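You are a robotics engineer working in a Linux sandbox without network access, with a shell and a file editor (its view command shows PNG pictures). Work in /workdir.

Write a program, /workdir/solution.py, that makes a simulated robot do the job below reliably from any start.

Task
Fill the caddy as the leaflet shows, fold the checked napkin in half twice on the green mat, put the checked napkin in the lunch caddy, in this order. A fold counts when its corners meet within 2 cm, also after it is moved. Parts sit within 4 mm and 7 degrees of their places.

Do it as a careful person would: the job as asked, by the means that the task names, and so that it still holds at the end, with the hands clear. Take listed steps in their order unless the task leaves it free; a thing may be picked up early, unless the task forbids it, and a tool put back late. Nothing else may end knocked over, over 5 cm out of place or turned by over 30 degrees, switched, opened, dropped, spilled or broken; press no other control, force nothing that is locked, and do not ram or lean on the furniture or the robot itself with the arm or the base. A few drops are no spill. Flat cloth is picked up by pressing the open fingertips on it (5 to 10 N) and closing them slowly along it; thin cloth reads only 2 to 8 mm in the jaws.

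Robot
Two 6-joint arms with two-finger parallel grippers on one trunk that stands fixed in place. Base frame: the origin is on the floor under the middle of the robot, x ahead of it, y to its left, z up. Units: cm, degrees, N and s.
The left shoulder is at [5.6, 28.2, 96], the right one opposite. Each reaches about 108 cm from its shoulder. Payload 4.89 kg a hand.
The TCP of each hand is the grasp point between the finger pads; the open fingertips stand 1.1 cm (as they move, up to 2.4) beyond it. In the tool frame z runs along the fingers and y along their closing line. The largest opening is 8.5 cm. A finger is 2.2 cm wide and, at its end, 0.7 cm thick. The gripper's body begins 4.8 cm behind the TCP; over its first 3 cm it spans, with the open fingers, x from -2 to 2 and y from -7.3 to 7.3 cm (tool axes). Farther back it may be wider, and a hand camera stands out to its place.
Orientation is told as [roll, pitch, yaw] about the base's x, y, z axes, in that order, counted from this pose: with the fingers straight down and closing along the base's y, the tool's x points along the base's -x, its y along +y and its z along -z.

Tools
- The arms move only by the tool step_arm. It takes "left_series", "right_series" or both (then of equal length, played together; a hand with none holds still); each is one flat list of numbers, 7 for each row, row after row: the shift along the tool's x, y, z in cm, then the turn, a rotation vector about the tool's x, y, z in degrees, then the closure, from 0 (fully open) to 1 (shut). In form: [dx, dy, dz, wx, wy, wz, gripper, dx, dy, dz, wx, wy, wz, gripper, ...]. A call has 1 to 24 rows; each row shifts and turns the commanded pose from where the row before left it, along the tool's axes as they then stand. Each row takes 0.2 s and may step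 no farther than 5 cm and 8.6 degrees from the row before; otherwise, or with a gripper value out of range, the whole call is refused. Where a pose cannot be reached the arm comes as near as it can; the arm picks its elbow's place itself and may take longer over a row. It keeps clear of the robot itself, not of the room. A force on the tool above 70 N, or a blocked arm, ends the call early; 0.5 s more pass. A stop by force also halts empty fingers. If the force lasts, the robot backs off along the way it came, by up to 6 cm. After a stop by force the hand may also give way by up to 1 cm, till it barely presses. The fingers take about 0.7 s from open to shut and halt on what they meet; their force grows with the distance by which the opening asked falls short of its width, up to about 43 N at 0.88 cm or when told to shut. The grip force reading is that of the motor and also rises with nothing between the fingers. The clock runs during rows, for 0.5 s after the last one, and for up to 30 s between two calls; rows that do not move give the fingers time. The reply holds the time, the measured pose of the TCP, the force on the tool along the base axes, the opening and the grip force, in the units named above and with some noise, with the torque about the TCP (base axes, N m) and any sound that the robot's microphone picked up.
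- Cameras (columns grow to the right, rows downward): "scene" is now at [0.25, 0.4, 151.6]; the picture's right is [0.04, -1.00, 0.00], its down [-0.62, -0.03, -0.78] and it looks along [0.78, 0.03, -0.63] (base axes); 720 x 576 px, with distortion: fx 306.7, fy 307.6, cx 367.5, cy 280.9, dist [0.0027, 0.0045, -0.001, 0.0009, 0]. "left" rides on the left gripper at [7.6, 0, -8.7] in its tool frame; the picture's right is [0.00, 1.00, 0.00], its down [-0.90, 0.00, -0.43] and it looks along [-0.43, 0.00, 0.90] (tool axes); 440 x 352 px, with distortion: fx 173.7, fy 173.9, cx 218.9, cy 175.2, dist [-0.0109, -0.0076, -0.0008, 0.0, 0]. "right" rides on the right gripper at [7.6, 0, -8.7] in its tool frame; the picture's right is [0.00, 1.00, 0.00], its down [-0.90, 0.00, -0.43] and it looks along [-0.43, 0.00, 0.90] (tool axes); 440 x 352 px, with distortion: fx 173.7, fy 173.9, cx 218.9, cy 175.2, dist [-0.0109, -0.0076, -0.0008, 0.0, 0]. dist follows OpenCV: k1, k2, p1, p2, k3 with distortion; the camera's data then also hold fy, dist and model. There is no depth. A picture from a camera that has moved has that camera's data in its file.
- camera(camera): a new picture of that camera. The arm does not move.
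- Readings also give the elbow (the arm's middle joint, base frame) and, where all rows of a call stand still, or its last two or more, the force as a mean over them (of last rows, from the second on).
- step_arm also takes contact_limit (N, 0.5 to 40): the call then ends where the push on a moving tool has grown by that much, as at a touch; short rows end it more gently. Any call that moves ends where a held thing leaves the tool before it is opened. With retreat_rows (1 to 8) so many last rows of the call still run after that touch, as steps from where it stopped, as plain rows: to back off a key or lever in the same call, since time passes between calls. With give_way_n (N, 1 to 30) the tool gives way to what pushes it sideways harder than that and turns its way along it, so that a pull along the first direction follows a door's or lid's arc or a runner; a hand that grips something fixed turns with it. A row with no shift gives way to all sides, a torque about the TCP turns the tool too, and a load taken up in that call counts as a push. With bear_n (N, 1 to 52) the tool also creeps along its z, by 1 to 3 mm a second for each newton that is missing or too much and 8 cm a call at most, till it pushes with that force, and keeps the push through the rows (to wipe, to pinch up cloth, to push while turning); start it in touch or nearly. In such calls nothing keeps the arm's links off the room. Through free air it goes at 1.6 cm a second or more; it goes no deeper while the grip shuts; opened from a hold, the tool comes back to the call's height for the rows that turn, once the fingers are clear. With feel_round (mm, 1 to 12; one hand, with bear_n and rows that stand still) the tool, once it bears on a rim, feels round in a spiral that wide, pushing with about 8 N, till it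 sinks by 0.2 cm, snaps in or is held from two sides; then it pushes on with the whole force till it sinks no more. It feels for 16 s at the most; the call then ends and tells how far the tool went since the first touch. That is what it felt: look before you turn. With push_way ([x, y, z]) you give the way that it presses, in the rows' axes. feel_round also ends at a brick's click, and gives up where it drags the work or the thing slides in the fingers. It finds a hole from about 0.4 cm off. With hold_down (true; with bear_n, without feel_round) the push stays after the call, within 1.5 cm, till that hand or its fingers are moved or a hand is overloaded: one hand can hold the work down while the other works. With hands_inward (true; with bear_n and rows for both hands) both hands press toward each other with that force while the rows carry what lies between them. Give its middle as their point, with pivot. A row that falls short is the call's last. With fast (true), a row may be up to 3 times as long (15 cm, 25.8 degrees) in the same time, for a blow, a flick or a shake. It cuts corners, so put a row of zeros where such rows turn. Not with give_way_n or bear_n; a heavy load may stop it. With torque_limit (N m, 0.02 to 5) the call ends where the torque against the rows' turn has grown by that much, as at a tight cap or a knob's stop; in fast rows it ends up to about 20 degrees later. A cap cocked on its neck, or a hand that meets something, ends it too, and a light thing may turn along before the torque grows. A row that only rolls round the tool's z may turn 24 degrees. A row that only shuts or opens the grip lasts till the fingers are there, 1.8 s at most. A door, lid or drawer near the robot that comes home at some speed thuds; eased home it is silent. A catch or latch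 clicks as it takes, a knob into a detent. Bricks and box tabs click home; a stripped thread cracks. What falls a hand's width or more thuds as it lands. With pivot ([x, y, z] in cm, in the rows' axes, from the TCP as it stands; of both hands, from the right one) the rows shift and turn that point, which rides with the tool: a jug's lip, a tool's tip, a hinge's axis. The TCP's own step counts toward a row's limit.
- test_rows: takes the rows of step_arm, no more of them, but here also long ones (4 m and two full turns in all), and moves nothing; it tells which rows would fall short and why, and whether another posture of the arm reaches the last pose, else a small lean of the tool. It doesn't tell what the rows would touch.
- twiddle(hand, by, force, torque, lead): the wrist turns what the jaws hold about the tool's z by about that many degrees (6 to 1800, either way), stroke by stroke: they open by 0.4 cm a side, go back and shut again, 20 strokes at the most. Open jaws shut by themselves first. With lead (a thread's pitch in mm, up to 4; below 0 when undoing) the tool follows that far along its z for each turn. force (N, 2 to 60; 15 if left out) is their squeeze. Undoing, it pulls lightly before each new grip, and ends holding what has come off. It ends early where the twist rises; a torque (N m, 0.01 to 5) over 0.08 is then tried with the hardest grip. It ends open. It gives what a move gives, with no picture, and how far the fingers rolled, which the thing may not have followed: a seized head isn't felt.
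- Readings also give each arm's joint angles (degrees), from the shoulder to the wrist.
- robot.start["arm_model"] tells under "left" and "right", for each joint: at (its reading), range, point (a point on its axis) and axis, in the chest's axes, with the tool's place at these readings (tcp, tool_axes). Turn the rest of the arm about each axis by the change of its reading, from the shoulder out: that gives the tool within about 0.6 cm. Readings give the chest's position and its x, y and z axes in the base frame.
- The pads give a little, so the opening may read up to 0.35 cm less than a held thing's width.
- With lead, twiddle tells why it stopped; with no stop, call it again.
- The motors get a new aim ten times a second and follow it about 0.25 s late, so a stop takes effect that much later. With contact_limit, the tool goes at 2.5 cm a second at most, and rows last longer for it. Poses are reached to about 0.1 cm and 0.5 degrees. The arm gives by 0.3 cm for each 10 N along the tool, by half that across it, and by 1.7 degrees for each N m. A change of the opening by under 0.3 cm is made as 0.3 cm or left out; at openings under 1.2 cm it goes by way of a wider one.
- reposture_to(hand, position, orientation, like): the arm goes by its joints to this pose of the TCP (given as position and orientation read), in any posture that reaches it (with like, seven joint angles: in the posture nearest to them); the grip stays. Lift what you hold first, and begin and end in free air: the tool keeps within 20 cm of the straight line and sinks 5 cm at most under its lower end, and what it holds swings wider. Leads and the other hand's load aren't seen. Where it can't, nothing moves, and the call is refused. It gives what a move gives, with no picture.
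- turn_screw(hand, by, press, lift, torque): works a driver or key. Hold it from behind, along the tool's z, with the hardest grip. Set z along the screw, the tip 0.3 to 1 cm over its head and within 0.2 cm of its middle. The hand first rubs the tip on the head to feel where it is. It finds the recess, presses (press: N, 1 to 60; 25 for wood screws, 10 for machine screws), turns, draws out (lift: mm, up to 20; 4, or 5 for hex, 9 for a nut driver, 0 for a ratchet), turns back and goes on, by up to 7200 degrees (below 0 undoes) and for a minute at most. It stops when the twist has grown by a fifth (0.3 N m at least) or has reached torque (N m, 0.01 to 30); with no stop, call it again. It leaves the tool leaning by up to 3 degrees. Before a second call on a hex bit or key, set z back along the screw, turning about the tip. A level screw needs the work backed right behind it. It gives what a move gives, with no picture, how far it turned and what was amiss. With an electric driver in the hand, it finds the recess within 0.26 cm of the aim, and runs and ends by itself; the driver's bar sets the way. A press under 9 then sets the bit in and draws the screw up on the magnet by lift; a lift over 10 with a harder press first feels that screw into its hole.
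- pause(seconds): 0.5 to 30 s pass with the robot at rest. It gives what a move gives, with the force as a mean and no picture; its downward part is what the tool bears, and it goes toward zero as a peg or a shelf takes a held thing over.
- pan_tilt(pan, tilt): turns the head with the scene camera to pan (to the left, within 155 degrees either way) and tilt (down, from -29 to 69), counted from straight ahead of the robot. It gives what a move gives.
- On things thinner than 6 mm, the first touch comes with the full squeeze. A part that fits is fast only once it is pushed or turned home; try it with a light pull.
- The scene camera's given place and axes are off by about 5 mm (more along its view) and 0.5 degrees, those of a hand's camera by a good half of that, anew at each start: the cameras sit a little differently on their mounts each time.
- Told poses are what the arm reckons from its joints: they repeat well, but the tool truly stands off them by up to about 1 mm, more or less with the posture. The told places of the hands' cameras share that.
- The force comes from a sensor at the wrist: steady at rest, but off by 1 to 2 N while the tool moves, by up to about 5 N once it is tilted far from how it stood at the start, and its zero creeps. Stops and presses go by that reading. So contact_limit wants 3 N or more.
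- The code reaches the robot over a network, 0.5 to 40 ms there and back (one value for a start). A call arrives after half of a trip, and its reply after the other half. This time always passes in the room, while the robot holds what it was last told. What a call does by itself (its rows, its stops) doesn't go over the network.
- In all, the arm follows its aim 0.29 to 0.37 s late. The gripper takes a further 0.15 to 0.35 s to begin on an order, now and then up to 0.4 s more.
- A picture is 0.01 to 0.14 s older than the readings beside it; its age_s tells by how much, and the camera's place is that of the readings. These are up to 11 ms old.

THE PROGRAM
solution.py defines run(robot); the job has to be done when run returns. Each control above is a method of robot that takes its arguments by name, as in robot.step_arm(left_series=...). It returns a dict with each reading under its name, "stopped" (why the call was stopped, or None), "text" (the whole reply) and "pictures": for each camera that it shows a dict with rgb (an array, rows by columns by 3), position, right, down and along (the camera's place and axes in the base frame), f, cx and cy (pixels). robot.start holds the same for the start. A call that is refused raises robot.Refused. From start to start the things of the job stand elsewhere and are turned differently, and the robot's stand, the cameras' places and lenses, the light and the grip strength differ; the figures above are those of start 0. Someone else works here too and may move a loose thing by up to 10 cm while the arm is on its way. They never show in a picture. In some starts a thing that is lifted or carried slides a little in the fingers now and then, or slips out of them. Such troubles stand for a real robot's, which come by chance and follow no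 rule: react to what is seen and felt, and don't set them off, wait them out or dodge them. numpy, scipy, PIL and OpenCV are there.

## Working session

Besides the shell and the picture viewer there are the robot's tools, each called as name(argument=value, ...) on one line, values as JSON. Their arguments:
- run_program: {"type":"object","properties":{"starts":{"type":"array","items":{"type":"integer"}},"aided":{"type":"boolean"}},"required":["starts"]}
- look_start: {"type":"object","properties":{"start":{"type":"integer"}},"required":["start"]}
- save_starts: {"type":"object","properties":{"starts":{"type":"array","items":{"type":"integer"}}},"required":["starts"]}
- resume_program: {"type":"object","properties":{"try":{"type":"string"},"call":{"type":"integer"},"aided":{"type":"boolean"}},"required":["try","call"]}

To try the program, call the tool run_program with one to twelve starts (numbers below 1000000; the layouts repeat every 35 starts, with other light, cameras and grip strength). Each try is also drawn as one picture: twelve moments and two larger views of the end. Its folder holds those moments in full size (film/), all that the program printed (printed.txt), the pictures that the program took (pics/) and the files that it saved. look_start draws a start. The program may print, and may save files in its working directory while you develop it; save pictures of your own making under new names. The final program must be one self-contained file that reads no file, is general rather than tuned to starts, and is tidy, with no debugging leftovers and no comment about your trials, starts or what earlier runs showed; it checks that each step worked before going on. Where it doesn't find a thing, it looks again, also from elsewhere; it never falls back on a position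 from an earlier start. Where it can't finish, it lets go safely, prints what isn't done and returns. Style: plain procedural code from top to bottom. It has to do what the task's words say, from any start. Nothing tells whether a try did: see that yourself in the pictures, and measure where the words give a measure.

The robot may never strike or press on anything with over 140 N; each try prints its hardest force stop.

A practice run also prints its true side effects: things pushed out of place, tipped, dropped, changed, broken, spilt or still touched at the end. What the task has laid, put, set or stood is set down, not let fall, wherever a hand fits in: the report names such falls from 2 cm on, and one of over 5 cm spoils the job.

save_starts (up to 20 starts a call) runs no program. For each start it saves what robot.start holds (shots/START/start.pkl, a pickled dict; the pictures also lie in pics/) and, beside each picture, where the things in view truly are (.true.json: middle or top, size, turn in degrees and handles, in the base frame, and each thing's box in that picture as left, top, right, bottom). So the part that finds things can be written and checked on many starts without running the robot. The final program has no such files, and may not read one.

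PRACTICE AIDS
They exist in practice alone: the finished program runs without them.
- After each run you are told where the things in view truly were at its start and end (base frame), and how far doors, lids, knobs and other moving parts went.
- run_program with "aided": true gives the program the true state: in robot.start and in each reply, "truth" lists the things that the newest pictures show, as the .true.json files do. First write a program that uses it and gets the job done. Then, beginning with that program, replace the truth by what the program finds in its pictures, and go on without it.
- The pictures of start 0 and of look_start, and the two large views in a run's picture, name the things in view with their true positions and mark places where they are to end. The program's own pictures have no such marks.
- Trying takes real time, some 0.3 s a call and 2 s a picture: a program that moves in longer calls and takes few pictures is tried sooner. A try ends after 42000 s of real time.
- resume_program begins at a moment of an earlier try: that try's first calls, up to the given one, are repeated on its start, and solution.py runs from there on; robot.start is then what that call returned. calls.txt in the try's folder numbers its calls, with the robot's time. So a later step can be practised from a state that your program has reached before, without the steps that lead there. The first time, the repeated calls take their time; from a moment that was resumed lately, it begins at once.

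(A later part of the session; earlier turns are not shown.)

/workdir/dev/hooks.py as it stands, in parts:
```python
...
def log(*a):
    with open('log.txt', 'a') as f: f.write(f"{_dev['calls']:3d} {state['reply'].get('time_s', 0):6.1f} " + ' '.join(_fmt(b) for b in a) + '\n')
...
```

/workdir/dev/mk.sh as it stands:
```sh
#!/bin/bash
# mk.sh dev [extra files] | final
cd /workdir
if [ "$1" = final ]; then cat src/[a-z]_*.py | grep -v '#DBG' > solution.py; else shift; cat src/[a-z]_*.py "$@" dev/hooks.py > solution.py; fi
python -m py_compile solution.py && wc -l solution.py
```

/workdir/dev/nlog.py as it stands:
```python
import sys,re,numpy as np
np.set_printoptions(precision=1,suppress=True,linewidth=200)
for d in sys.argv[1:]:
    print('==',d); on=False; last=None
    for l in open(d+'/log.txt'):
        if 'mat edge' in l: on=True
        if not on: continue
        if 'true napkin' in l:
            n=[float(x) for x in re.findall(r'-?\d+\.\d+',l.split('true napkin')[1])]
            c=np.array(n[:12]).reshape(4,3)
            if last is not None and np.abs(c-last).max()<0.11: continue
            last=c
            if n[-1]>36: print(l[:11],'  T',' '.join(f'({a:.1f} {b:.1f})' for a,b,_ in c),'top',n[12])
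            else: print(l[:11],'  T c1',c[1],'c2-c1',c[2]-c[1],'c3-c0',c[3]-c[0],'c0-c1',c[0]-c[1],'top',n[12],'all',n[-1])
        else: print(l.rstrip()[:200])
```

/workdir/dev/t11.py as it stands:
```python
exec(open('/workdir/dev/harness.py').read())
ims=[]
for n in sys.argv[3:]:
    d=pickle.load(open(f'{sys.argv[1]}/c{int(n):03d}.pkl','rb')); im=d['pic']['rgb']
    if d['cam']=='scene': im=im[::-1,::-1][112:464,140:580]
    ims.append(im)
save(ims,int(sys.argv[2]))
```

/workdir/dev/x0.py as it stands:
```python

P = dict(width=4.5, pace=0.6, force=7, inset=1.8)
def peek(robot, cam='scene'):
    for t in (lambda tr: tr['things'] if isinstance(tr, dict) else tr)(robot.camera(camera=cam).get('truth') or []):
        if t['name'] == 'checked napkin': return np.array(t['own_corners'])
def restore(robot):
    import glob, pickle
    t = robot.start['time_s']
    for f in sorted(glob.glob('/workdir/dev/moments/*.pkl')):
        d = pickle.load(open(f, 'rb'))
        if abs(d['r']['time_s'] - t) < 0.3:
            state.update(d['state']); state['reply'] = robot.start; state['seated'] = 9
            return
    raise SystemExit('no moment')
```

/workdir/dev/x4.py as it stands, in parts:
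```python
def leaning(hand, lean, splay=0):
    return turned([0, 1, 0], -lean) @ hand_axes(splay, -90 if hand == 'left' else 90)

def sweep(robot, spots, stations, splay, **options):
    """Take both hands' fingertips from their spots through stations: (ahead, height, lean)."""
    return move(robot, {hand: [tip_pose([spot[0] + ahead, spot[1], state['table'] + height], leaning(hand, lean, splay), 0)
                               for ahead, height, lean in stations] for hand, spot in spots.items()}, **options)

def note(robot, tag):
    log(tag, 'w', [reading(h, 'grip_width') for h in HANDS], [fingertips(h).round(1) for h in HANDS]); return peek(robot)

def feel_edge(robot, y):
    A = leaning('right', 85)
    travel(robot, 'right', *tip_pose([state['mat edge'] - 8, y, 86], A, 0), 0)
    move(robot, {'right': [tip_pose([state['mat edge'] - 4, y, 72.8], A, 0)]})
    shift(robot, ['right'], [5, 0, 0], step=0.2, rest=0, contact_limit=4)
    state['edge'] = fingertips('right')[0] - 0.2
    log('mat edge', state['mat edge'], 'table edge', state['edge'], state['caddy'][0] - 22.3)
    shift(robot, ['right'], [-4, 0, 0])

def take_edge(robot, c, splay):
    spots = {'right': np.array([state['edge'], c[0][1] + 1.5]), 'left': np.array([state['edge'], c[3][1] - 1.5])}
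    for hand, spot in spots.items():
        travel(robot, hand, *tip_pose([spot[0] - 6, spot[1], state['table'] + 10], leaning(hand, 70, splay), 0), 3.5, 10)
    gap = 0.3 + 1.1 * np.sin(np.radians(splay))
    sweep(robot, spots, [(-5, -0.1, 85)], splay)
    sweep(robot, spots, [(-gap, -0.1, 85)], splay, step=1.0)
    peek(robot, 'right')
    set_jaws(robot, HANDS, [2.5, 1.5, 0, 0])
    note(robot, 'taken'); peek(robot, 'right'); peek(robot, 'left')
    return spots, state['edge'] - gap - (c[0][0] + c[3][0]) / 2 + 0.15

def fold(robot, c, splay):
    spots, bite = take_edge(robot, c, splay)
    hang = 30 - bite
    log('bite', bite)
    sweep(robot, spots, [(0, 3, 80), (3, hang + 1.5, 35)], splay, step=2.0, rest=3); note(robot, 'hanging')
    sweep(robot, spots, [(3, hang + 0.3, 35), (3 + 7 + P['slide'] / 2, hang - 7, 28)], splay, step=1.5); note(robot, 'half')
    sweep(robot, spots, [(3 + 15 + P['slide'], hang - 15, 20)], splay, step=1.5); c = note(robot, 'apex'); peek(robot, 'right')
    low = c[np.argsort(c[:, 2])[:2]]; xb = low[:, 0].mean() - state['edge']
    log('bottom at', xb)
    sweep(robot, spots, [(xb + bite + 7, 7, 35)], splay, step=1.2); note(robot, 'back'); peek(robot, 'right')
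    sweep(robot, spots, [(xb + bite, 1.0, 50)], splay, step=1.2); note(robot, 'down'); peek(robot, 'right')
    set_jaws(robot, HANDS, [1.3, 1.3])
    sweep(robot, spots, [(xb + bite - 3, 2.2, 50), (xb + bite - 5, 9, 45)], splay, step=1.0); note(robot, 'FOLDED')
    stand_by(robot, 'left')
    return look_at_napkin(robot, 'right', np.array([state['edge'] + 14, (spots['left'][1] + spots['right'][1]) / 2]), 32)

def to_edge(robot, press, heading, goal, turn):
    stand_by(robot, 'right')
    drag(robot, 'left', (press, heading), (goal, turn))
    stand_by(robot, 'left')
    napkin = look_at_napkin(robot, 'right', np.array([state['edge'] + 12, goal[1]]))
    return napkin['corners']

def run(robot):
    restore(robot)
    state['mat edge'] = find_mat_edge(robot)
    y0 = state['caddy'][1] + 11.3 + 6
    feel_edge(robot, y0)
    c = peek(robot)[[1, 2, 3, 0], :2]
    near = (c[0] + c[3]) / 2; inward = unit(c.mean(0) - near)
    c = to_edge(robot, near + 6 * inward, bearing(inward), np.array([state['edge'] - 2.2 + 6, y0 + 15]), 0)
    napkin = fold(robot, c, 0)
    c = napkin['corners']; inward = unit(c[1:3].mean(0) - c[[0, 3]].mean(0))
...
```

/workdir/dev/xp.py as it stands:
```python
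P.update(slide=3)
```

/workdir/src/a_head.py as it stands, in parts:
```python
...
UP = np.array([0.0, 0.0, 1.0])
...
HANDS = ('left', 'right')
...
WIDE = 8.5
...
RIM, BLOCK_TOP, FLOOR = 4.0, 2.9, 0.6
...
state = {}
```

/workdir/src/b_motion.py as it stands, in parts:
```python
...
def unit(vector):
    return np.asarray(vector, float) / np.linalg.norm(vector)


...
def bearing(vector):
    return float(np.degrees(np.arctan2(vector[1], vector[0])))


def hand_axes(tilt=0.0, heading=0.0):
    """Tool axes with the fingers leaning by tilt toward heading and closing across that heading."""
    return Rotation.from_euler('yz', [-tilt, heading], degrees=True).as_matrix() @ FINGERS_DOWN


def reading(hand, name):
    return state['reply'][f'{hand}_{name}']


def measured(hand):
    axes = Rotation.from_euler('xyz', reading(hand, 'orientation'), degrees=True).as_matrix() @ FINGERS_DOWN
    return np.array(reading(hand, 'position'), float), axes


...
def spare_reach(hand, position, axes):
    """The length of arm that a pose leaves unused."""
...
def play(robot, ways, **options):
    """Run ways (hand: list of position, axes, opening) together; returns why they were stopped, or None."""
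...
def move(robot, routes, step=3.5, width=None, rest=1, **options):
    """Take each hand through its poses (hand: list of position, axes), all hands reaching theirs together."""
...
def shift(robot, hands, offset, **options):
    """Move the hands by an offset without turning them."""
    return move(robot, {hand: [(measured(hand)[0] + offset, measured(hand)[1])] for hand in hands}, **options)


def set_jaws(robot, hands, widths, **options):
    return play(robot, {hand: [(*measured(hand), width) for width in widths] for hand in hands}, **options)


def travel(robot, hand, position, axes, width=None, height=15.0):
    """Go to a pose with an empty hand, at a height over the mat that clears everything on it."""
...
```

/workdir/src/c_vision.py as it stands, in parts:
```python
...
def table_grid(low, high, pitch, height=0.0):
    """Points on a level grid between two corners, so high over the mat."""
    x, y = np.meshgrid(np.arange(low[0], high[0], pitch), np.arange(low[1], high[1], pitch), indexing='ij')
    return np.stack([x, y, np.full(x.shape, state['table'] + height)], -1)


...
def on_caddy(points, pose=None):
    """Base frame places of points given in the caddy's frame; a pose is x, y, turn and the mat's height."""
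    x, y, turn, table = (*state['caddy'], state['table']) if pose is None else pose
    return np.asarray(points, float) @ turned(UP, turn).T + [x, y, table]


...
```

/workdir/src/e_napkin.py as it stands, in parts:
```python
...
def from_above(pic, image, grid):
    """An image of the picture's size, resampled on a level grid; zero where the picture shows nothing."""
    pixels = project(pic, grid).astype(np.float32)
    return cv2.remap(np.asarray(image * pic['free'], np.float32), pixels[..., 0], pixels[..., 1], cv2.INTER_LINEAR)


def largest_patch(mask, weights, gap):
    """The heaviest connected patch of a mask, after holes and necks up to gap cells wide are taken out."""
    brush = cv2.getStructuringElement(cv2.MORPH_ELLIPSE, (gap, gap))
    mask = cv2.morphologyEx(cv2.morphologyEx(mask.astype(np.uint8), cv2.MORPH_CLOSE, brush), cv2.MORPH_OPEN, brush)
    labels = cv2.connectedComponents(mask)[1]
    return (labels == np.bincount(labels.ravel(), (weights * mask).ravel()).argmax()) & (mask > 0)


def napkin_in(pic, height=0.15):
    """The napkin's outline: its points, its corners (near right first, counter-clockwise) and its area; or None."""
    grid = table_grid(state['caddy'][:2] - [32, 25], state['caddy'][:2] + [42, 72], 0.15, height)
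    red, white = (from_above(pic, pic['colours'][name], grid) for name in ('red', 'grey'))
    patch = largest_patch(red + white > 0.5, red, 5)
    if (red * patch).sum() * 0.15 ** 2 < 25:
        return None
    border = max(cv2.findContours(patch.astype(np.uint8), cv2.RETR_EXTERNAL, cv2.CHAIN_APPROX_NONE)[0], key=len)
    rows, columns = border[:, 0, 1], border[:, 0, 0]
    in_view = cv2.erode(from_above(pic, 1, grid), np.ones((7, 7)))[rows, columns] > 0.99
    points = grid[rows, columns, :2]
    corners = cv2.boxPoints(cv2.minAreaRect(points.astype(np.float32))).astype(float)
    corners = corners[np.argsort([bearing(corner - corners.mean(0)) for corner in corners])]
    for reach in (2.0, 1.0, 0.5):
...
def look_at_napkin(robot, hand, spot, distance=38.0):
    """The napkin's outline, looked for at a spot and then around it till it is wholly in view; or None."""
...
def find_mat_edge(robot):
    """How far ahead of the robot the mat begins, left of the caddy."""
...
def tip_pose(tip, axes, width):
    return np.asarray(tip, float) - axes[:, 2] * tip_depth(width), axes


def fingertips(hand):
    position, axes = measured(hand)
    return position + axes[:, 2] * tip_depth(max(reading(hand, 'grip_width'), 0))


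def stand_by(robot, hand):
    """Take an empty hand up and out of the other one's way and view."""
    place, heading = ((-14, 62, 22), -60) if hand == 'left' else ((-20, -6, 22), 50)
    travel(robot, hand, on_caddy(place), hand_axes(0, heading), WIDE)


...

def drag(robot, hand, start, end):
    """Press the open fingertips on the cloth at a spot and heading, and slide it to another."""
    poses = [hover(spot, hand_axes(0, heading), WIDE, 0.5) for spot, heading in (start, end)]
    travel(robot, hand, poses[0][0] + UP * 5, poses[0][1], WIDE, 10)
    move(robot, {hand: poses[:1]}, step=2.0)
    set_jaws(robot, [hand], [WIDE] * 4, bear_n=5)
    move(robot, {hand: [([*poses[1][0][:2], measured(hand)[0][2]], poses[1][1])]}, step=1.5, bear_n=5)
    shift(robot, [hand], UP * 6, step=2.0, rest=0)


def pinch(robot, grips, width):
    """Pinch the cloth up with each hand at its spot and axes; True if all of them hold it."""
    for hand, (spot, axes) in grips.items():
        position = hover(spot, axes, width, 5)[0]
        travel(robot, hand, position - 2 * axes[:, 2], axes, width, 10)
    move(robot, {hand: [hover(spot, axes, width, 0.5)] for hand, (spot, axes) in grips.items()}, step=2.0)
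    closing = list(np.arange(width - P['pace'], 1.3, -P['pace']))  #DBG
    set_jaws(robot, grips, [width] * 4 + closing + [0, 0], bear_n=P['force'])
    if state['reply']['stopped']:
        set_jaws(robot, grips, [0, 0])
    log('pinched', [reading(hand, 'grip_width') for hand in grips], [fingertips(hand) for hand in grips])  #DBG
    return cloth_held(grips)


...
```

```bash
cd /workdir; python - <<'E'
s=open('src/e_napkin.py').read()
s=s.replace('''    grid = table_grid(state['caddy'][:2] - [32, 25], state['caddy'][:2] + [42, 72], 0.15, height)
    red, white = (from_above(pic, pic['colours'][name], grid) for name in ('red', 'grey'))
    patch = largest_patch(red + white > 0.5, red, 5)
''','''    grid = table_grid((state['edge'] + 0.6, state['caddy'][1] - 25), state['caddy'][:2] + [42, 72], 0.15, height)
    red, white = (from_above(pic, pic['colours'][name], grid) for name in ('red', 'grey'))
    by_red = cv2.dilate((red > 0.5).astype(np.uint8), np.ones((25, 25)))
    patch = largest_patch(red + white * by_red > 0.5, red, 5)
''')
old=s[s.index("def drag"):s.index("def pinch")]
new='''def drag(robot, hand, stations):
    """Press the open fingertips on the cloth at the first station (spot, heading) and slide it through the others."""
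    poses = [tip_pose([*spot, state['table'] + 0.8], hand_axes(0, heading), WIDE) for spot, heading in stations]
    travel(robot, hand, poses[0][0] + UP * 5, poses[0][1], WIDE, 10)
    move(robot, {hand: poses[:1]}, step=2.0)
    set_jaws(robot, [hand], [WIDE] * 5, bear_n=5)
    for position, axes in poses[1:]:
        move(robot, {hand: [([*position[:2], measured(hand)[0][2]], axes)]}, step=1.5, bear_n=5)
    shift(robot, [hand], UP * 6, step=2.0, rest=0)


'''
s=s.replace(old,new)
open('src/e_napkin.py','w').write(s)
s=open('dev/x4.py').read()
old=s[s.index("def take_edge"):s.index("def fold")]
new='''def take_edge(robot, c, splay, length):
    spots = {'right': np.array([state['edge'], c[0][1] + 1.5]), 'left': np.array([state['edge'], c[3][1] - 1.5])}
    gap = 0.3 + 1.1 * np.sin(np.radians(splay))
    def scooping(hand, ahead, height, width):
        axes = leaning(hand, 55, splay)
        lower = np.array([spots[hand][0] + ahead, spots[hand][1], state['table'] + height])
        return (*tip_pose(lower + axes[:, 1] * np.sign(axes[2, 1]) * width / 2, axes, width), width)
    for hand in HANDS:
        travel(robot, hand, *scooping(hand, -3.4, 6, 4.5), 10)
    move(robot, {hand: [scooping(hand, *station, 4.5)[:2] for station in ((-3.4, -2.5), (-gap, -2.5))] for hand in HANDS}, step=1.2)
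    peek(robot, 'right')
    stations = [*np.linspace((-gap, -2.5, 4.5), (-gap, 0, 3.5), 5), *np.linspace((-gap, 0, 3.5), (-gap, 0, 1.4), 4), *[(-gap, 0, 0)] * 4]
    play(robot, {hand: [scooping(hand, *station) for station in stations] for hand in HANDS})
    note(robot, 'taken'); peek(robot, 'right'); peek(robot, 'left')
    if min(reading(h, 'grip_width') for h in HANDS) < 0.03: raise SystemExit
    return spots, state['edge'] - gap - ((c[1][0] + c[2][0]) / 2 - length)

'''
s=s.replace(old,new)
s=s.replace("spots, bite = take_edge(robot, c, splay)","spots, bite = take_edge(robot, c, splay, 30)").replace("[(0, 3, 80), (3, hang + 1.5, 35)]","[(0, 3, 55), (3, hang + 1.5, 35)]")
old=s[s.index("def to_edge"):]
new='''def to_edge(robot, stations):
    stand_by(robot, 'right')
    drag(robot, 'left', stations)
    stand_by(robot, 'left')
    napkin = look_at_napkin(robot, 'right', np.array([state['edge'] + 12, stations[-1][0][1]]))
    if napkin['stray'] > 2: raise SystemExit
    return napkin['corners']

def run(robot):
    restore(robot)
    state['mat edge'] = find_mat_edge(robot)
    y0 = state['caddy'][1] + 11.3 + 5
    feel_edge(robot, y0)
    c = peek(robot)[[1, 2, 3, 0], :2]
    near = (c[0] + c[3]) / 2; inward = unit(c.mean(0) - near)
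    c = to_edge(robot, [(near + 6 * inward, bearing(inward)), ([state['edge'] - 2.1 + 6, y0 + 15], 0)])
    napkin = fold(robot, c, 0)
    c = napkin['corners']; inward = unit(c[1:3].mean(0) - c[[0, 3]].mean(0)); E = state['edge']
    c = to_edge(robot, [(napkin['centre'], bearing(inward)), ([E + 17, y0 + 15], 0), ([E + 17, y0 + 15], -90), ([E - 2.1 + 15, y0 + 10], -90)])
    napkin = fold(robot, c, 8)
'''
s=s.replace(old,new).replace("A = leaning('right', 85)","A = leaning('right', 65)").replace("fingertips('right')[0] - 0.2","fingertips('right')[0] + 0.1")
open('dev/x4.py','w').write(s)
E
dev/mk.sh dev dev/x0.py dev/x4.py dev/xp.py
```

```text
1149 solution.py
```

resume_program(try="runs/015_start102", call=135, aided=true)

```text
start 102: the program ran to its end; ended at 396 s after 88 calls; force stops 0; side effects: none; picture: runs/022_start102/film.png
truly, at the start (base frame, cm): salt shaker middle [76.6, -2.7, 77.3], turned -110.0 degrees; pepper shaker middle [95.1, -1.2, 77.3], turned -91.0 degrees; dill shaker middle [83.7, 4.9, 77.3], turned -86.0 degrees; match safe middle [75.5, -44.4, 77.8], turned -71.0 degrees; oil bottle middle [85.3, -35.4, 78.8], turned -119.0 degrees; enamel cup middle [76.1, 7.8, 76.5], turned -76.0 degrees; enamel cup middle [85.9, -1.3, 76.5], turned -94.0 degrees; enamel cup middle [77.2, -34.8, 76.5], turned -73.0 degrees; enamel cup middle [87.3, -42.8, 76.5], turned -83.0 degrees; checked napkin middle [97.0, 23.9, 74.0], its own corners [[82.0, 38.8, 74.2], [82.0, 9.0, 74.0], [112.0, 8.9, 74.0], [112.0, 39.0, 74.0]], 100% lying open; green mat top [107.5, -6.5, 74.0], turned -90.0 degrees; lunch caddy top [79.2, -18.0, 74.6], turned -90.0 degrees; lunch caddy middle [85.5, -18.0, 76.0], turned -90.0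 degrees
truly, at the end (base frame, cm): salt shaker middle [93.3, -10.1, 77.9], turned -170.0 degrees; pepper shaker middle [93.4, -15.4, 77.9], turned -90.0 degrees; dill shaker middle [93.4, -20.7, 77.9], turned -87.0 degrees; match safe middle [93.4, -26.1, 78.4], turned -72.0 degrees; oil bottle middle [99.6, -25.4, 79.4], turned -119.0 degrees; enamel cup middle [99.5, -10.7, 77.1], turned -76.0 degrees; enamel cup middle [99.5, -18.0, 81.2], turned -114.0 degrees; enamel cup middle [99.3, -10.7, 81.2], turned -9.0 degrees; enamel cup middle [99.5, -18.1, 77.1], turned -134.0 degrees; checked napkin middle [73.5, 7.6, 74.7], its own corners [[70.1, 11.0, 74.0], [70.1, 12.4, 74.8], [68.5, 12.8, 74.9], [65.5, 13.2, 74.9]], 26% lying open; green mat top [107.5, -6.5, 74.0], turned -90.0 degrees; lunch caddy top [79.2, -18.0, 74.6], turned -90.0 degrees; nylon washer middle [99.0, 47.0, 76.9], turned 180.0 degrees; wing nut middle [99.0, 42.0, 76.9], turned -10.0 degrees; axle spacer middle [99.0, 52.0, 76.7], turned 180.0 degrees; lunch caddy middle [85.5, -18.0, 76.0], turned -90.0 degrees
```

```bash
cd /workdir; d=$(ls -d runs/* | tail -1); python dev/nlog.py $d; ls $d/*.pkl | xargs -n1 basename | tr '\n' ' '
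```

```text
== runs/022_start102
  5  262.4 mat edge 64.99 table edge 63.46 63.09
  7  263.7    T (82.0 38.8) (82.0 9.0) (112.0 8.9) (112.0 39.0) top 74.4
 18  288.6    T (61.5 28.1) (61.6 -1.8) (91.5 -1.7) (91.5 28.3) top 74.4
 18  288.6 napkin ([27.45 30.15 27.45 30.15] 827.04 1.00 0.30) ((64.10 -1.90) (91.50 -1.90) (91.50 28.20) (64.10 28.20))
 23  301.3 taken w (0.21 0.21) ([63.3 26.8 74.4] [63.2 -0.3 74.3])
 24  301.3    T (61.6 28.0) (61.6 -1.6) (91.1 -1.8) (91.1 28.2) top 75.5
 26  301.3 bite 1.65
 27  305.9 hanging w (0.15 0.15) ([ 66.7  26.6 103.5] [ 66.8  -0.5 103.5])
 28  305.9    T (65.6 27.8) (65.6 -1.8) (67.1 -1.9) (66.9 28.1) top 105.2
 29  308.7 half w (0.15 0.15) ([75.  26.9 95.4] [75.  -0.4 95.4])
 30  308.7    T (74.0 28.0) (74.0 -1.7) (69.8 -1.9) (69.7 28.1) top 97.2
 31  311.4 apex w (0.15 0.15) ([84.4 26.7 87.3] [84.5 -0.4 87.3])
 32  311.4    T c1 [83.8 -1.6 89.2] c2-c1 [-12.6  -0.3 -15.2] c3-c0 [-12.7   0.2 -15.3] c0-c1 [ 0.  29.5  0.1] top 89.3 all 35.79
 33  311.4 bottom at 7.69
 34  314.0 back w (0.15 0.15) ([79.9 26.7 81. ] [79.7 -0.4 81. ])
 35  314.0    T c1 [78.6 -1.6 82.7] c2-c1 [-7.4 -0.3 -8.7] c3-c0 [-7.6  0.2 -8.7] c0-c1 [ 0.1 29.5  0. ] top 82.7 all 31.94
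 37  316.8 down w (0.15 0.15) ([72.7 26.8 75. ] [72.8 -0.4 75. ])
 38  316.8    T c1 [71.3 -1.7 76.3] c2-c1 [-0.8 -0.2 -2.3] c3-c0 [-0.8  0.1 -2.3] c0-c1 [-0.2 29.7  0. ] top 76.3 all 30.0
 41  321.7 FOLDED w (1.23 1.23) ([67.9 26.8 82.9] [67.9 -0.4 83. ])
 42  321.7    T c1 [70.6 -1.7 74.2] c2-c1 [-0.2 -0.2 -0.2] c3-c0 [-0.4  0.  -0.3] c0-c1 [-0.1 29.8  0.1] top 74.7 all 30.0
 47  329.4 napkin ([15.06 30.37 15.22 30.11] 456.49 0.97 0.27) ((67.50 -2.10) (82.60 -2.10) (82.20 28.30) (67.00 28.00))
 59  354.8    T c1 [61.6 12.5 73.9] c2-c1 [-0.2  0.3 -0.4] c3-c0 [ 0.1  0.3 -0.4] c0-c1 [29.7  0.   0.5] top 74.7 all 30.0
 59  354.8 napkin ([27.63 15.38 27.41 15.14] 419.53 1.00 0.31) ((64.10 0.50) (91.70 0.50) (91.50 15.90) (64.10 15.60))
 64  367.7 taken w (0.25 0.21) ([63.1 14.1 74.4] [63.   2.1 74.4])
 65  367.7    T c1 [61.4 12.4 75.9] c2-c1 [ 0.2  0.3 -0.5] c3-c0 [ 0.1  0.3 -0.4] c0-c1 [29.5 -0.4 -1.5] top 76.3 all 29.66
 67  367.7 bite 1.43
 68  372.3 STRAYED right [ 0.41  0.19 -0.41] ()
 68  372.3 hanging w (0.15 0.15) ([ 66.7  14.1 103.7] [ 66.8   2.2 103.7])
 69  372.3    T c1 [ 66.9  12.7 104.9] c2-c1 [-1.3 -0.1  0.3] c3-c0 [-2.7  2.7  0.3] c0-c1 [  1.6  -2.  -29.3] top 105.6 all 29.8
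 70  375.1 half w (0.15 0.15) ([75.  14.1 95.5] [74.9  1.9 95.5])
 71  375.1    T c1 [75.3 12.4 95.9] c2-c1 [-1.2  0.2  1.3] c3-c0 [-1.2  1.4 -0.2] c0-c1 [ -6.4  -1.4 -21.7] top 97.3 all 24.07
 72  377.8 apex w (0.15 0.15) ([84.4 14.2 87.6] [84.5  2.  87.6])
 73  377.8    T c1 [85.6 12.4 88.2] c2-c1 [-1.8  0.3  1.2] c3-c0 [-3.3  1.9  0.9] c0-c1 [-14.6  -1.7 -14.2] top 89.5 all 22.3
 74  377.8    T c1 [85.9 12.4 88.2] c2-c1 [-2.1  0.3  1.2] c3-c0 [-3.3  1.9  0.9] c0-c1 [-14.9  -1.7 -14.2] top 89.5 all 22.54
 74  377.8 bottom at 5.89
 75  380.6 back w (0.15 0.15) ([77.8 14.1 81. ] [77.8  2.1 81. ])
 76  380.6    T c1 [77.9 12.2 81.8] c2-c1 [-1.2  0.4  0.7] c3-c0 [-3.2  1.7  0.9] c0-c1 [-6.9 -1.5 -7.8] top 82.9 all 12.23
 78  383.4 down w (0.15 0.15) ([70.8 14.1 75. ] [70.8  2.  75. ])
 79  383.4    T c1 [70.6 12.1 75.7] c2-c1 [-1.2  0.6  0.5] c3-c0 [-4.6  2.3  1.3] c0-c1 [ 0.  -1.1 -1.7] top 77.8 all 5.3
 82  388.3 FOLDED w (1.27 1.27) ([65.7 14.2 83. ] [65.8  1.9 82.9])
 83  388.3    T c1 [70.1 12.4 74.8] c2-c1 [-1.6  0.4  0.1] c3-c0 [-4.6  2.2  0.9] c0-c1 [ 0.  -1.4 -0.8] top 77.8 all 5.18
 88  396.2 napkin ([13.5  16.27 16.98 15.42] 236.98 1.00 0.73) ((66.30 0.70) (79.70 -1.10) (82.30 15.00) (65.40 16.00))
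 88  396.2 END real 491.39
c002.pkl c007.pkl c018.pkl c022.pkl c024.pkl c025.pkl c026.pkl c028.pkl c030.pkl c032.pkl c033.pkl c035.pkl c036.pkl c038.pkl c039.pkl c042.pkl c047.pkl c059.pkl c063.pkl c065.pkl c066.pkl c067.pkl c069.pkl c071.pkl c073.pkl c074.pkl c076.pkl c077.pkl c079.pkl c080.pkl c083.pkl c088.pkl 
```

```bash
cd /workdir; python dev/t11.py runs/022_start102 3 22 25 39 63 66 67 69 74 88
```

```text
(no output)
```

View /workdir/dev/a.png

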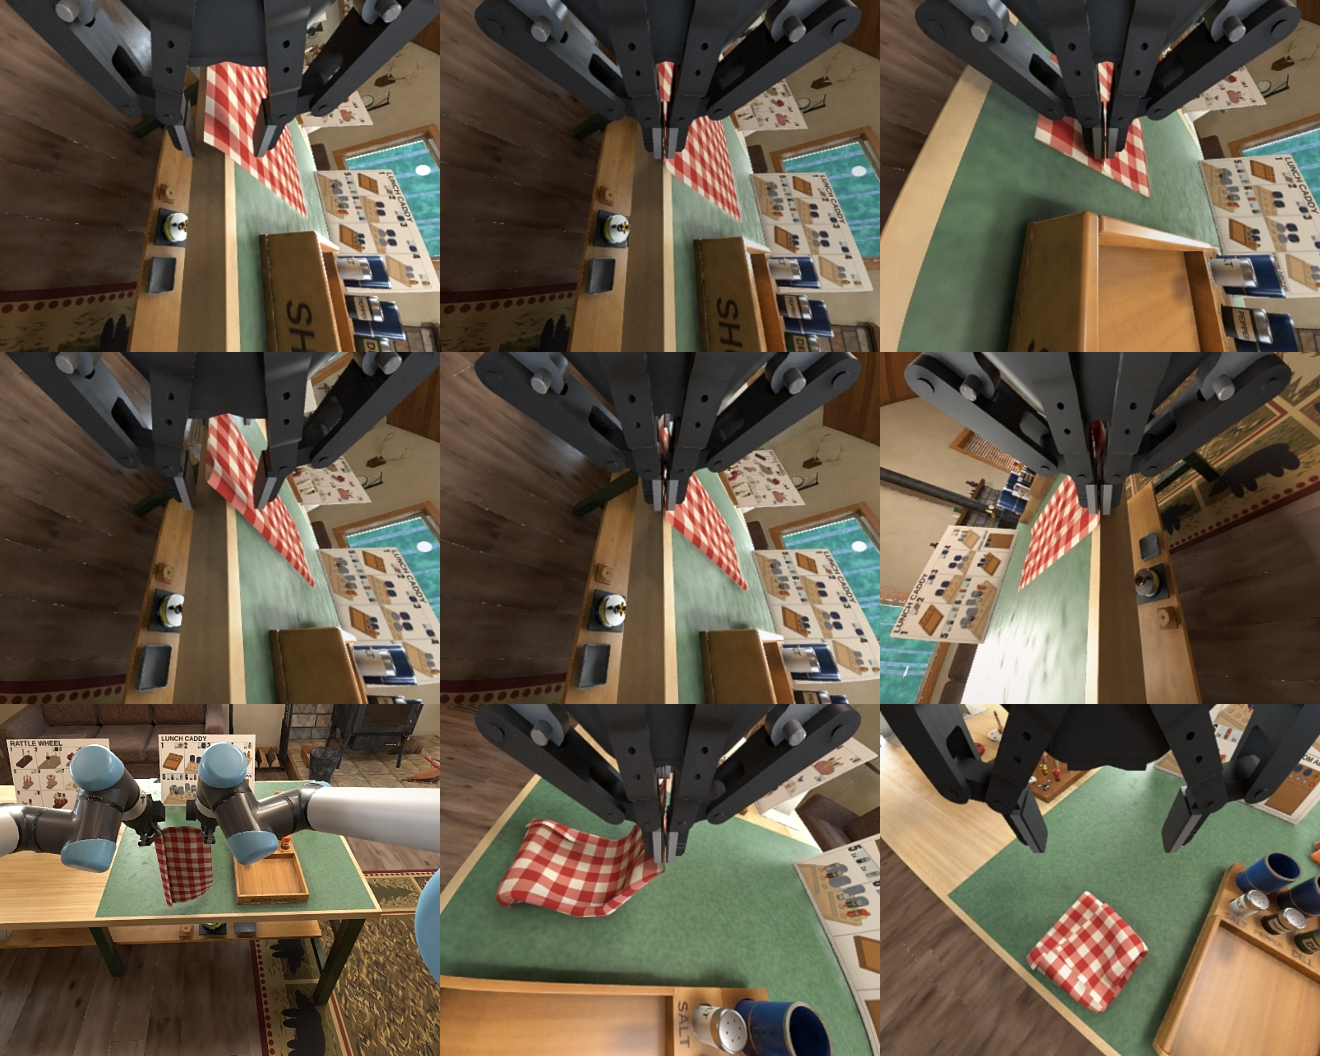

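```bash
cd /workdir; grep "true napkin" runs/022_start102/log.txt | awk '$1==28||$1==30||$1==32||$1==38||$1==47||$1==69||$1==71||$1==73' | cut -c1-150; sed -n '/^ *2[5-9] \|^ *3[0-2] /p' runs/022_start102/calls.txt | head; python dev/t11.py runs/022_start102 3 28 30 32 33 36 47
```

```text
 28  305.9    true napkin ((65.60 27.80 105.20) (65.60 -1.80 105.20) (67.10 -1.90 75.70) (66.90 28.10 75.80)) top 105.20 open 0.12 pairs 29.43 29.54 a
 30  308.7    true napkin ((74.00 28.00 97.20) (74.00 -1.70 97.20) (69.80 -1.90 74.00) (69.70 28.10 74.20)) top 97.20 open 0.30 pairs 23.40 23.58 all 
 32  311.4    true napkin ((83.80 27.90 89.30) (83.80 -1.60 89.20) (71.20 -1.90 74.00) (71.10 28.10 74.00)) top 89.30 open 0.59 pairs 19.89 19.75 all 
 38  316.8    true napkin ((71.10 28.00 76.30) (71.30 -1.70 76.30) (70.50 -1.90 74.00) (70.30 28.10 74.00)) top 76.30 open 0.53 pairs 2.44 2.44 all 30
 47  329.4    true napkin ((70.50 28.10 74.30) (70.60 -1.70 74.20) (70.40 -1.90 74.00) (70.10 28.10 74.00)) top 74.70 open 0.53 pairs 0.50 0.35 all 30
 69  372.3    true napkin ((68.50 10.70 75.60) (66.90 12.70 104.90) (65.60 12.60 105.20) (65.80 13.40 75.90)) top 105.60 open 0.07 pairs 3.83 1.34 all
 71  375.1    true napkin ((68.90 11.00 74.20) (75.30 12.40 95.90) (74.10 12.60 97.20) (67.70 12.40 74.00)) top 97.30 open 0.19 pairs 1.85 1.78 all 24
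 73  377.8    true napkin ((71.00 10.70 74.00) (85.60 12.40 88.20) (83.80 12.70 89.40) (67.70 12.60 74.90)) top 89.50 open 0.30 pairs 3.91 2.18 all 22
25 43.6 s camera
26 46.5 s step_arm
27 50.2 s step_arm
28 51.5 s step_arm
29 53.5 s step_arm
30 53.6 s camera
31 57.0 s step_arm
32 57.0 s camera
```

View /workdir/dev/a.png

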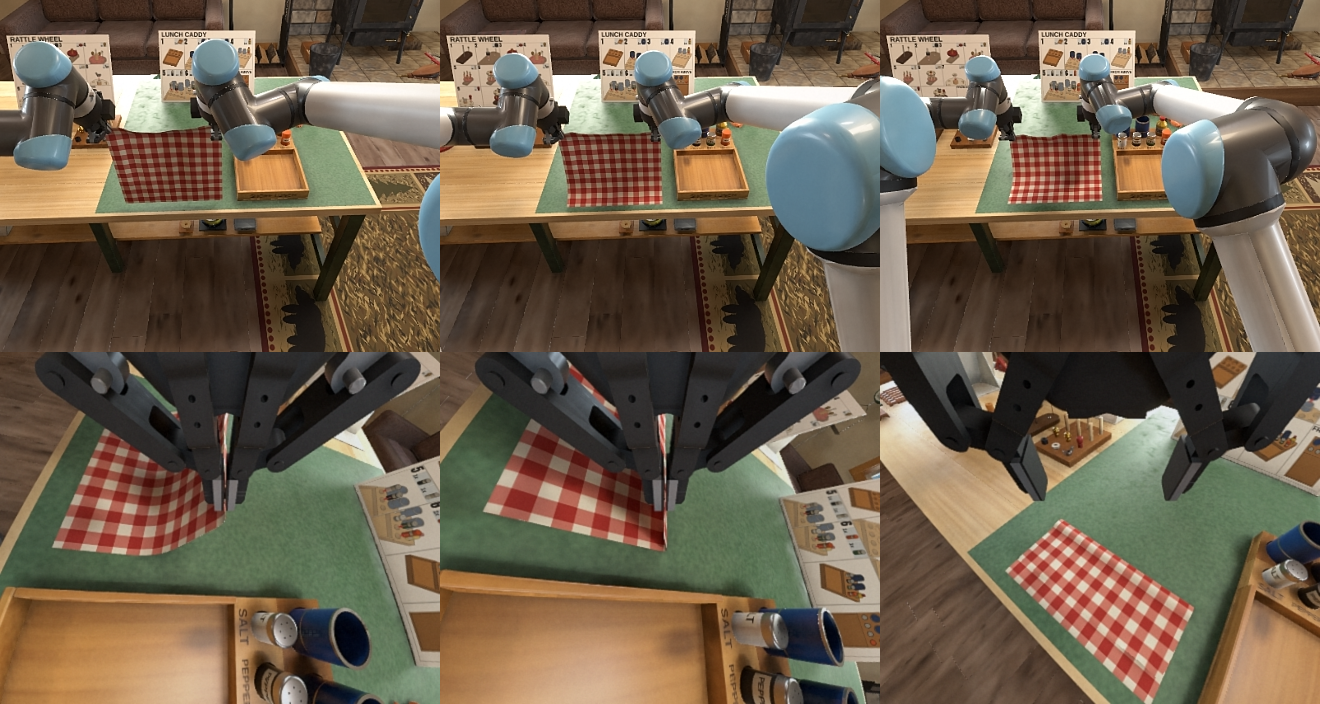

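```bash
cd /workdir; python - <<'E'
s=open('dev/x4.py').read()
old=s[s.index("def fold"):s.index("def to_edge")]
new='''def fold(robot, c, splay):
    spots, bite = take_edge(robot, c, splay, 30)
    bite += 0.3
    hang = 15 - bite
    log('bite', bite)
    sweep(robot, spots, [(-0.5, 3, 50), (-2, hang, 25)], splay, step=1.2, rest=2); c = note(robot, 'lifted'); peek(robot, 'right')
    xb = np.sort(c[:, 0])[2:].mean() - state['edge']
    log('bottom at', xb)
    sweep(robot, spots, [(xb - 15, hang, 15), (xb - bite - 5, 5.5, 0)], splay, step=1.2); c = note(robot, 'over'); peek(robot, 'right')
    xb = np.sort(c[:, 0])[2:].mean() - state['edge']
    log('reach', [spare_reach(h, *tip_pose([state['edge'] + xb - bite, spots[h][1], 75], leaning(h, -12, splay), 0)) for h in HANDS])
    sweep(robot, spots, [(xb - bite - 0.5, 1.0, -12)], splay, step=1.0); note(robot, 'down'); peek(robot, 'right')
    set_jaws(robot, HANDS, [1.3, 1.3]); note(robot, 'open')
    sweep(robot, spots, [(xb - bite + 2.5, 1.4, -5), (xb - bite + 3.5, 7, 5)], splay, step=1.0); note(robot, 'FOLDED')
    stand_by(robot, 'left')
    return look_at_napkin(robot, 'right', np.array([state['edge'] + 11, (spots['left'][1] + spots['right'][1]) / 2]), 32)

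def stow(robot, c, length):
    spots, bite = take_edge(robot, c, 8, length)
    hang = length - bite - 0.3
    sweep(robot, spots, [(0, 3, 50), (2, hang + 6, 20)], 8, step=1.2, rest=2); note(robot, 'lifted')
    end = on_caddy([-11.5, 0, 0]); dy = end[1] - (spots['left'][1] + spots['right'][1]) / 2
    spots = {h: np.array([end[0], s[1] + dy]) for h, s in spots.items()}
    sweep(robot, spots, [(hang + 1, hang + 6, 20)], 8, step=2, rest=2); note(robot, 'over')
    sweep(robot, spots, [(hang + 1, hang + FLOOR + 0.6, 20), (hang - 4, hang + FLOOR - 2.0, 22)], 8, step=1.2, rest=0); note(robot, 'touching')
    sweep(robot, spots, [(0, FLOOR + 1.2, 30)], 8, step=1.2); note(robot, 'down'); peek(robot, 'right')
    set_jaws(robot, HANDS, [1.5, 1.5])
    sweep(robot, spots, [(-2, FLOOR + 2.5, 20), (-2.5, 9, 15)], 8, step=1.0); note(robot, 'STOWED')
    stand_by(robot, 'left')
    look_at_napkin(robot, 'right', on_caddy([-6.3, 0, 0])[:2], 28)

'''
s=s.replace(old,new)
s+='''    c = napkin['corners']; inward = unit(c[1:3].mean(0) - c[[0, 3]].mean(0)); length = napkin['sides'][[0, 2]].mean()
    c = to_edge(robot, [(napkin['centre'], bearing(inward) + 90), ([E + 12, y0 + 10], 90), ([E + 12, y0 + 10], 0), ([E + 12, y0 + 10], -90), ([E - 2.3 + length / 2, y0 + 10], -90)])
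    stow(robot, c, length)
'''
open('dev/x4.py','w').write(s)
s=open('dev/nlog.py').read()
old=s[s.index("            if n[-1]>36"):s.index("        else: print(l.rs")]
s=s.replace(old,"""            print(l[:4],'  T',' '.join(f'({a:.1f} {b:.1f} {z-74:.1f})' for a,b,z in c),'top',round(n[12]-74,1),'all',n[-1])
""")
open('dev/nlog.py','w').write(s)
E
dev/mk.sh dev dev/x0.py dev/x4.py dev/xp.py
```

```text
1167 solution.py
```

resume_program(try="runs/015_start102", call=135, aided=true)

```text
start 102: the program ran to its end; ended at 455 s after 120 calls; force stops 0; side effects: none; picture: runs/023_start102/film.png
truly, at the start (base frame, cm): salt shaker middle [76.6, -2.7, 77.3], turned -110.0 degrees; pepper shaker middle [95.1, -1.2, 77.3], turned -91.0 degrees; dill shaker middle [83.7, 4.9, 77.3], turned -86.0 degrees; match safe middle [75.5, -44.4, 77.8], turned -71.0 degrees; oil bottle middle [85.3, -35.4, 78.8], turned -119.0 degrees; enamel cup middle [76.1, 7.8, 76.5], turned -76.0 degrees; enamel cup middle [85.9, -1.3, 76.5], turned -94.0 degrees; enamel cup middle [77.2, -34.8, 76.5], turned -73.0 degrees; enamel cup middle [87.3, -42.8, 76.5], turned -83.0 degrees; checked napkin middle [97.0, 23.9, 74.0], its own corners [[82.0, 38.8, 74.2], [82.0, 9.0, 74.0], [112.0, 8.9, 74.0], [112.0, 39.0, 74.0]], 100% lying open; green mat top [107.5, -6.5, 74.0], turned -90.0 degrees; lunch caddy top [79.2, -18.0, 74.6], turned -90.0 degrees; lunch caddy middle [85.5, -18.0, 76.0], turned -90.0 degrees
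truly, at the end (base frame, cm): salt shaker middle [93.0, -10.1, 77.9], turned -170.0 degrees; pepper shaker middle [93.1, -15.4, 77.9], turned -90.0 degrees; dill shaker middle [93.1, -20.6, 77.9], turned -87.0 degrees; match safe middle [93.1, -26.1, 78.4], turned -72.0 degrees; oil bottle middle [99.3, -25.4, 79.4], turned -119.0 degrees; enamel cup middle [99.2, -10.7, 77.1], turned -76.0 degrees; enamel cup middle [99.2, -18.0, 81.2], turned -114.0 degrees; enamel cup middle [99.0, -10.7, 81.2], turned -9.0 degrees; enamel cup middle [99.2, -18.1, 77.1], turned -134.0 degrees; checked napkin middle [78.3, -17.5, 75.3], its own corners [[71.0, -10.9, 75.5], [72.0, -11.5, 75.8], [72.0, -10.9, 75.7], [71.1, -10.6, 75.4]], 25% lying open; green mat top [107.5, -6.5, 74.0], turned -90.0 degrees; lunch caddy top [78.9, -18.0, 74.6], turned -90.0 degrees; lunch caddy middle [85.2, -18.0, 76.0], turned -90.0 degrees; nylon washer middle [99.0, 47.0, 76.9], turned 180.0 degrees; wing nut middle [99.0, 42.0, 76.9], turned -10.0 degrees; axle spacer middle [99.0, 52.0, 76.7], turned 180.0 degrees
```

```bash
cd /workdir; d=$(ls -d runs/* | tail -1); python dev/nlog.py $d; ls $d/*.pkl | xargs -n1 basename | tr '\n' ' '
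```

```text
== runs/023_start102
  5  262.4 mat edge 64.99 table edge 63.46 63.09
  7    T (82.0 38.8 0.2) (82.0 9.0 0.0) (112.0 8.9 0.0) (112.0 39.0 0.0) top 0.4 all 42.43
 18    T (61.5 28.1 0.1) (61.6 -1.8 -0.3) (91.5 -1.7 0.0) (91.5 28.3 0.0) top 0.4 all 42.43
 18  288.6 napkin ([27.45 30.31 27.45 30.1 ] 828.61 1.00 0.30) ((64.10 -1.90) (91.50 -1.90) (91.50 28.40) (64.10 28.20))
 23  301.2 taken w (0.21 0.21) ([63.3 26.7 74.4] [63.2 -0.4 74.4])
 24    T (61.5 27.9 1.5) (61.5 -1.6 1.5) (91.1 -1.8 0.0) (91.0 28.2 0.0) top 1.5 all 41.96
 26  301.2 bite 1.95
 27  304.9 lifted w (0.15 0.15) ([61.6 26.7 86.8] [61.6 -0.4 86.8])
 28    T (60.7 27.9 14.7) (60.7 -1.6 14.7) (82.2 -1.9 0.0) (82.2 28.1 0.0) top 14.7 all 39.58
 29  304.9 bottom at 18.74
 30  309.0 over w (0.15 0.15) ([75.3 26.7 79.6] [75.2 -0.5 79.5])
 31    T (75.3 27.9 7.7) (75.2 -1.7 7.6) (82.2 -1.9 0.0) (82.2 28.1 0.0) top 7.7 all 31.54
 32  309.0 reach (10.99 2.22)
 33  311.4 down w (0.15 0.15) ([79.7 26.6 75. ] [79.8 -0.4 75. ])
 34    T (80.2 27.8 3.1) (80.2 -1.6 3.1) (82.8 -1.9 0.0) (82.6 28.1 0.0) top 3.1 all 30.0
 36  313.0 open w (1.23 1.23) ([79.7 26.6 75. ] [79.8 -0.4 75. ])
 37    T (80.2 27.1 3.7) (80.4 -1.0 3.5) (82.8 -1.9 0.0) (82.6 28.1 0.0) top 3.7 all 30.0
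 38  315.8 FOLDED w (1.23 1.23) ([83.8 26.7 81. ] [83.7 -0.4 81. ])
 39    T (82.3 28.1 0.1) (82.5 -1.7 0.4) (82.8 -1.9 0.0) (82.6 28.1 0.0) top 0.8 all 30.0
 44  322.7 napkin ([15.13 30.14 15.15 30.16] 456.12 1.00 0.31) ((67.70 -2.10) (82.80 -2.10) (82.50 28.10) (67.30 28.10))
 56    T (91.5 1.2 0.1) (61.7 1.0 0.2) (61.6 0.6 -0.3) (91.6 0.9 0.0) top 0.8 all 30.0
 56  348.1 napkin ([27.4  15.49 27.66 15.27] 422.73 1.00 0.40) ((64.10 0.50) (91.50 0.70) (91.70 16.20) (64.10 15.70))
 61  361.0 taken w (0.21 0.21) ([63.1 14.2 74.4] [63.1  2.  74.3])
 62    T (91.1 1.2 0.1) (61.6 1.1 1.3) (61.6 0.7 1.3) (91.1 0.9 0.0) top 1.5 all 29.53
 64  361.0 bite 1.72
 65  364.8 lifted w (0.15 0.15) ([61.5 14.2 87. ] [61.5  1.9 87. ])
 66    T (81.8 0.6 0.0) (60.8 1.0 14.7) (60.8 0.6 14.7) (81.8 0.3 0.0) top 14.8 all 25.64
 67  364.8 bottom at 18.34
 68  368.8 over w (0.15 0.15) ([75.  14.3 79.5] [75.1  2.  79.6])
 69    T (81.9 0.7 0.0) (75.1 1.1 7.3) (75.1 0.7 7.5) (81.8 0.3 0.0) top 7.5 all 10.12
 70  368.8 reach (9.13 3.12)
 71  371.2 down w (0.15 0.15) ([79.6 14.2 74.9] [79.6  2.  75. ])
 72    T (82.8 0.3 0.0) (80.0 1.1 2.7) (80.0 0.7 2.8) (82.6 0.0 0.0) top 2.9 all 3.98
 74  372.8 open w (1.27 1.27) ([79.6 14.2 74.9] [79.6  2.  75. ])
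 75    T (82.8 0.3 0.0) (80.4 1.3 2.9) (80.3 0.9 3.1) (82.6 0.0 0.0) top 3.3 all 4.03
 76  375.5 FOLDED w (1.27 1.27) ([83.7 14.2 81.1] [83.6  2.  81. ])
 77    T (82.5 0.1 0.0) (81.9 1.0 0.2) (81.7 0.5 0.4) (82.3 -0.2 0.0) top 2.9 all 1.28
 82  383.3 napkin ([15.35 16.05 15.35 15.78] 242.46 1.00 0.59) ((67.50 3.20) (82.40 -0.40) (86.40 15.10) (71.40 18.50))
 95    T (61.5 15.7 -0.3) (62.2 14.9 0.4) (62.4 15.6 0.5) (61.6 16.0 -0.3) top 3.0 all 1.44
 95  413.4 napkin ([12.58 15.62 12.77 15.39] 195.03 1.00 0.31) ((64.10 0.50) (76.60 0.50) (76.80 16.10) (64.10 15.90))
 99    T (61.5 15.7 -0.4) (62.9 14.8 2.3) (63.2 15.3 2.8) (61.6 16.0 -0.4) top 3.0 all 3.65
100  426.1 taken w (0.25 0.21) ([63.2 14.4 74.5] [63.   2.  74.4])
101    T (61.5 15.5 1.6) (62.1 14.9 1.2) (62.2 15.5 1.1) (61.6 15.9 1.5) top 3.1 all 1.16
104  430.9 STRAYED left [ 0.29 -0.1  -0.57] ()
104  430.9 lifted w (0.21 0.15) ([65.7 14.3 92.9] [65.7  1.9 93.1])
105    T (65.1 15.4 20.8) (65.4 14.7 20.0) (65.4 15.4 19.9) (65.1 15.7 20.6) top 21.0 all 1.2
106  435.7 over w (0.21 0.15) ([ 88.4 -12.   93.4] [ 88.4 -24.3  93.4])
107    T (87.7 -10.9 21.3) (88.0 -11.5 20.5) (88.1 -10.9 20.4) (87.8 -10.6 21.1) top 21.4 all 1.1
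108  438.4 touching w (0.21 0.15) ([ 83.2 -11.9  86.1] [ 83.3 -24.3  86.1])
109    T (82.5 -10.8 13.9) (82.8 -11.5 13.1) (82.9 -10.8 13.0) (82.5 -10.5 13.7) top 14.1 all 1.2
110  441.7 down w (0.21 0.15) ([ 73.9 -12.   75.8] [ 73.9 -24.3  75.9])
111    T (72.9 -10.8 3.5) (73.4 -11.5 2.8) (73.4 -10.9 2.7) (73.0 -10.5 3.4) top 4.2 all 1.23
114  445.9 STOWED w (1.48 1.48) ([ 71.3 -12.   82.8] [ 71.3 -24.4  82.8])
115    T (71.0 -10.9 1.5) (72.0 -11.5 1.8) (72.0 -10.9 1.7) (71.1 -10.6 1.4) top 4.3 all 1.33
120  455.1 napkin ([15.74 19.3  14.26 13.42] 238.36 1.00 1.19) ((71.10 -24.40) (86.20 -28.80) (85.50 -9.50) (71.30 -11.00))
120  455.1 END real 720.91
c002.pkl c007.pkl c018.pkl c022.pkl c024.pkl c025.pkl c026.pkl c028.pkl c029.pkl c031.pkl c032.pkl c034.pkl c035.pkl c037.pkl c039.pkl c044.pkl c056.pkl c060.pkl c062.pkl c063.pkl c064.pkl c066.pkl c067.pkl c069.pkl c070.pkl c072.pkl c073.pkl c075.pkl c077.pkl c082.pkl c095.pkl c099.pkl c101.pkl c102.pkl c103.pkl c105.pkl c107.pkl c109.pkl c111.pkl c112.pkl c115.pkl c120.pkl 
```

```bash
cd /workdir; python dev/t11.py runs/023_start102 3 29 32 44 67 70 73 82 99 107 109 112 120
```

```text
(no output)
```

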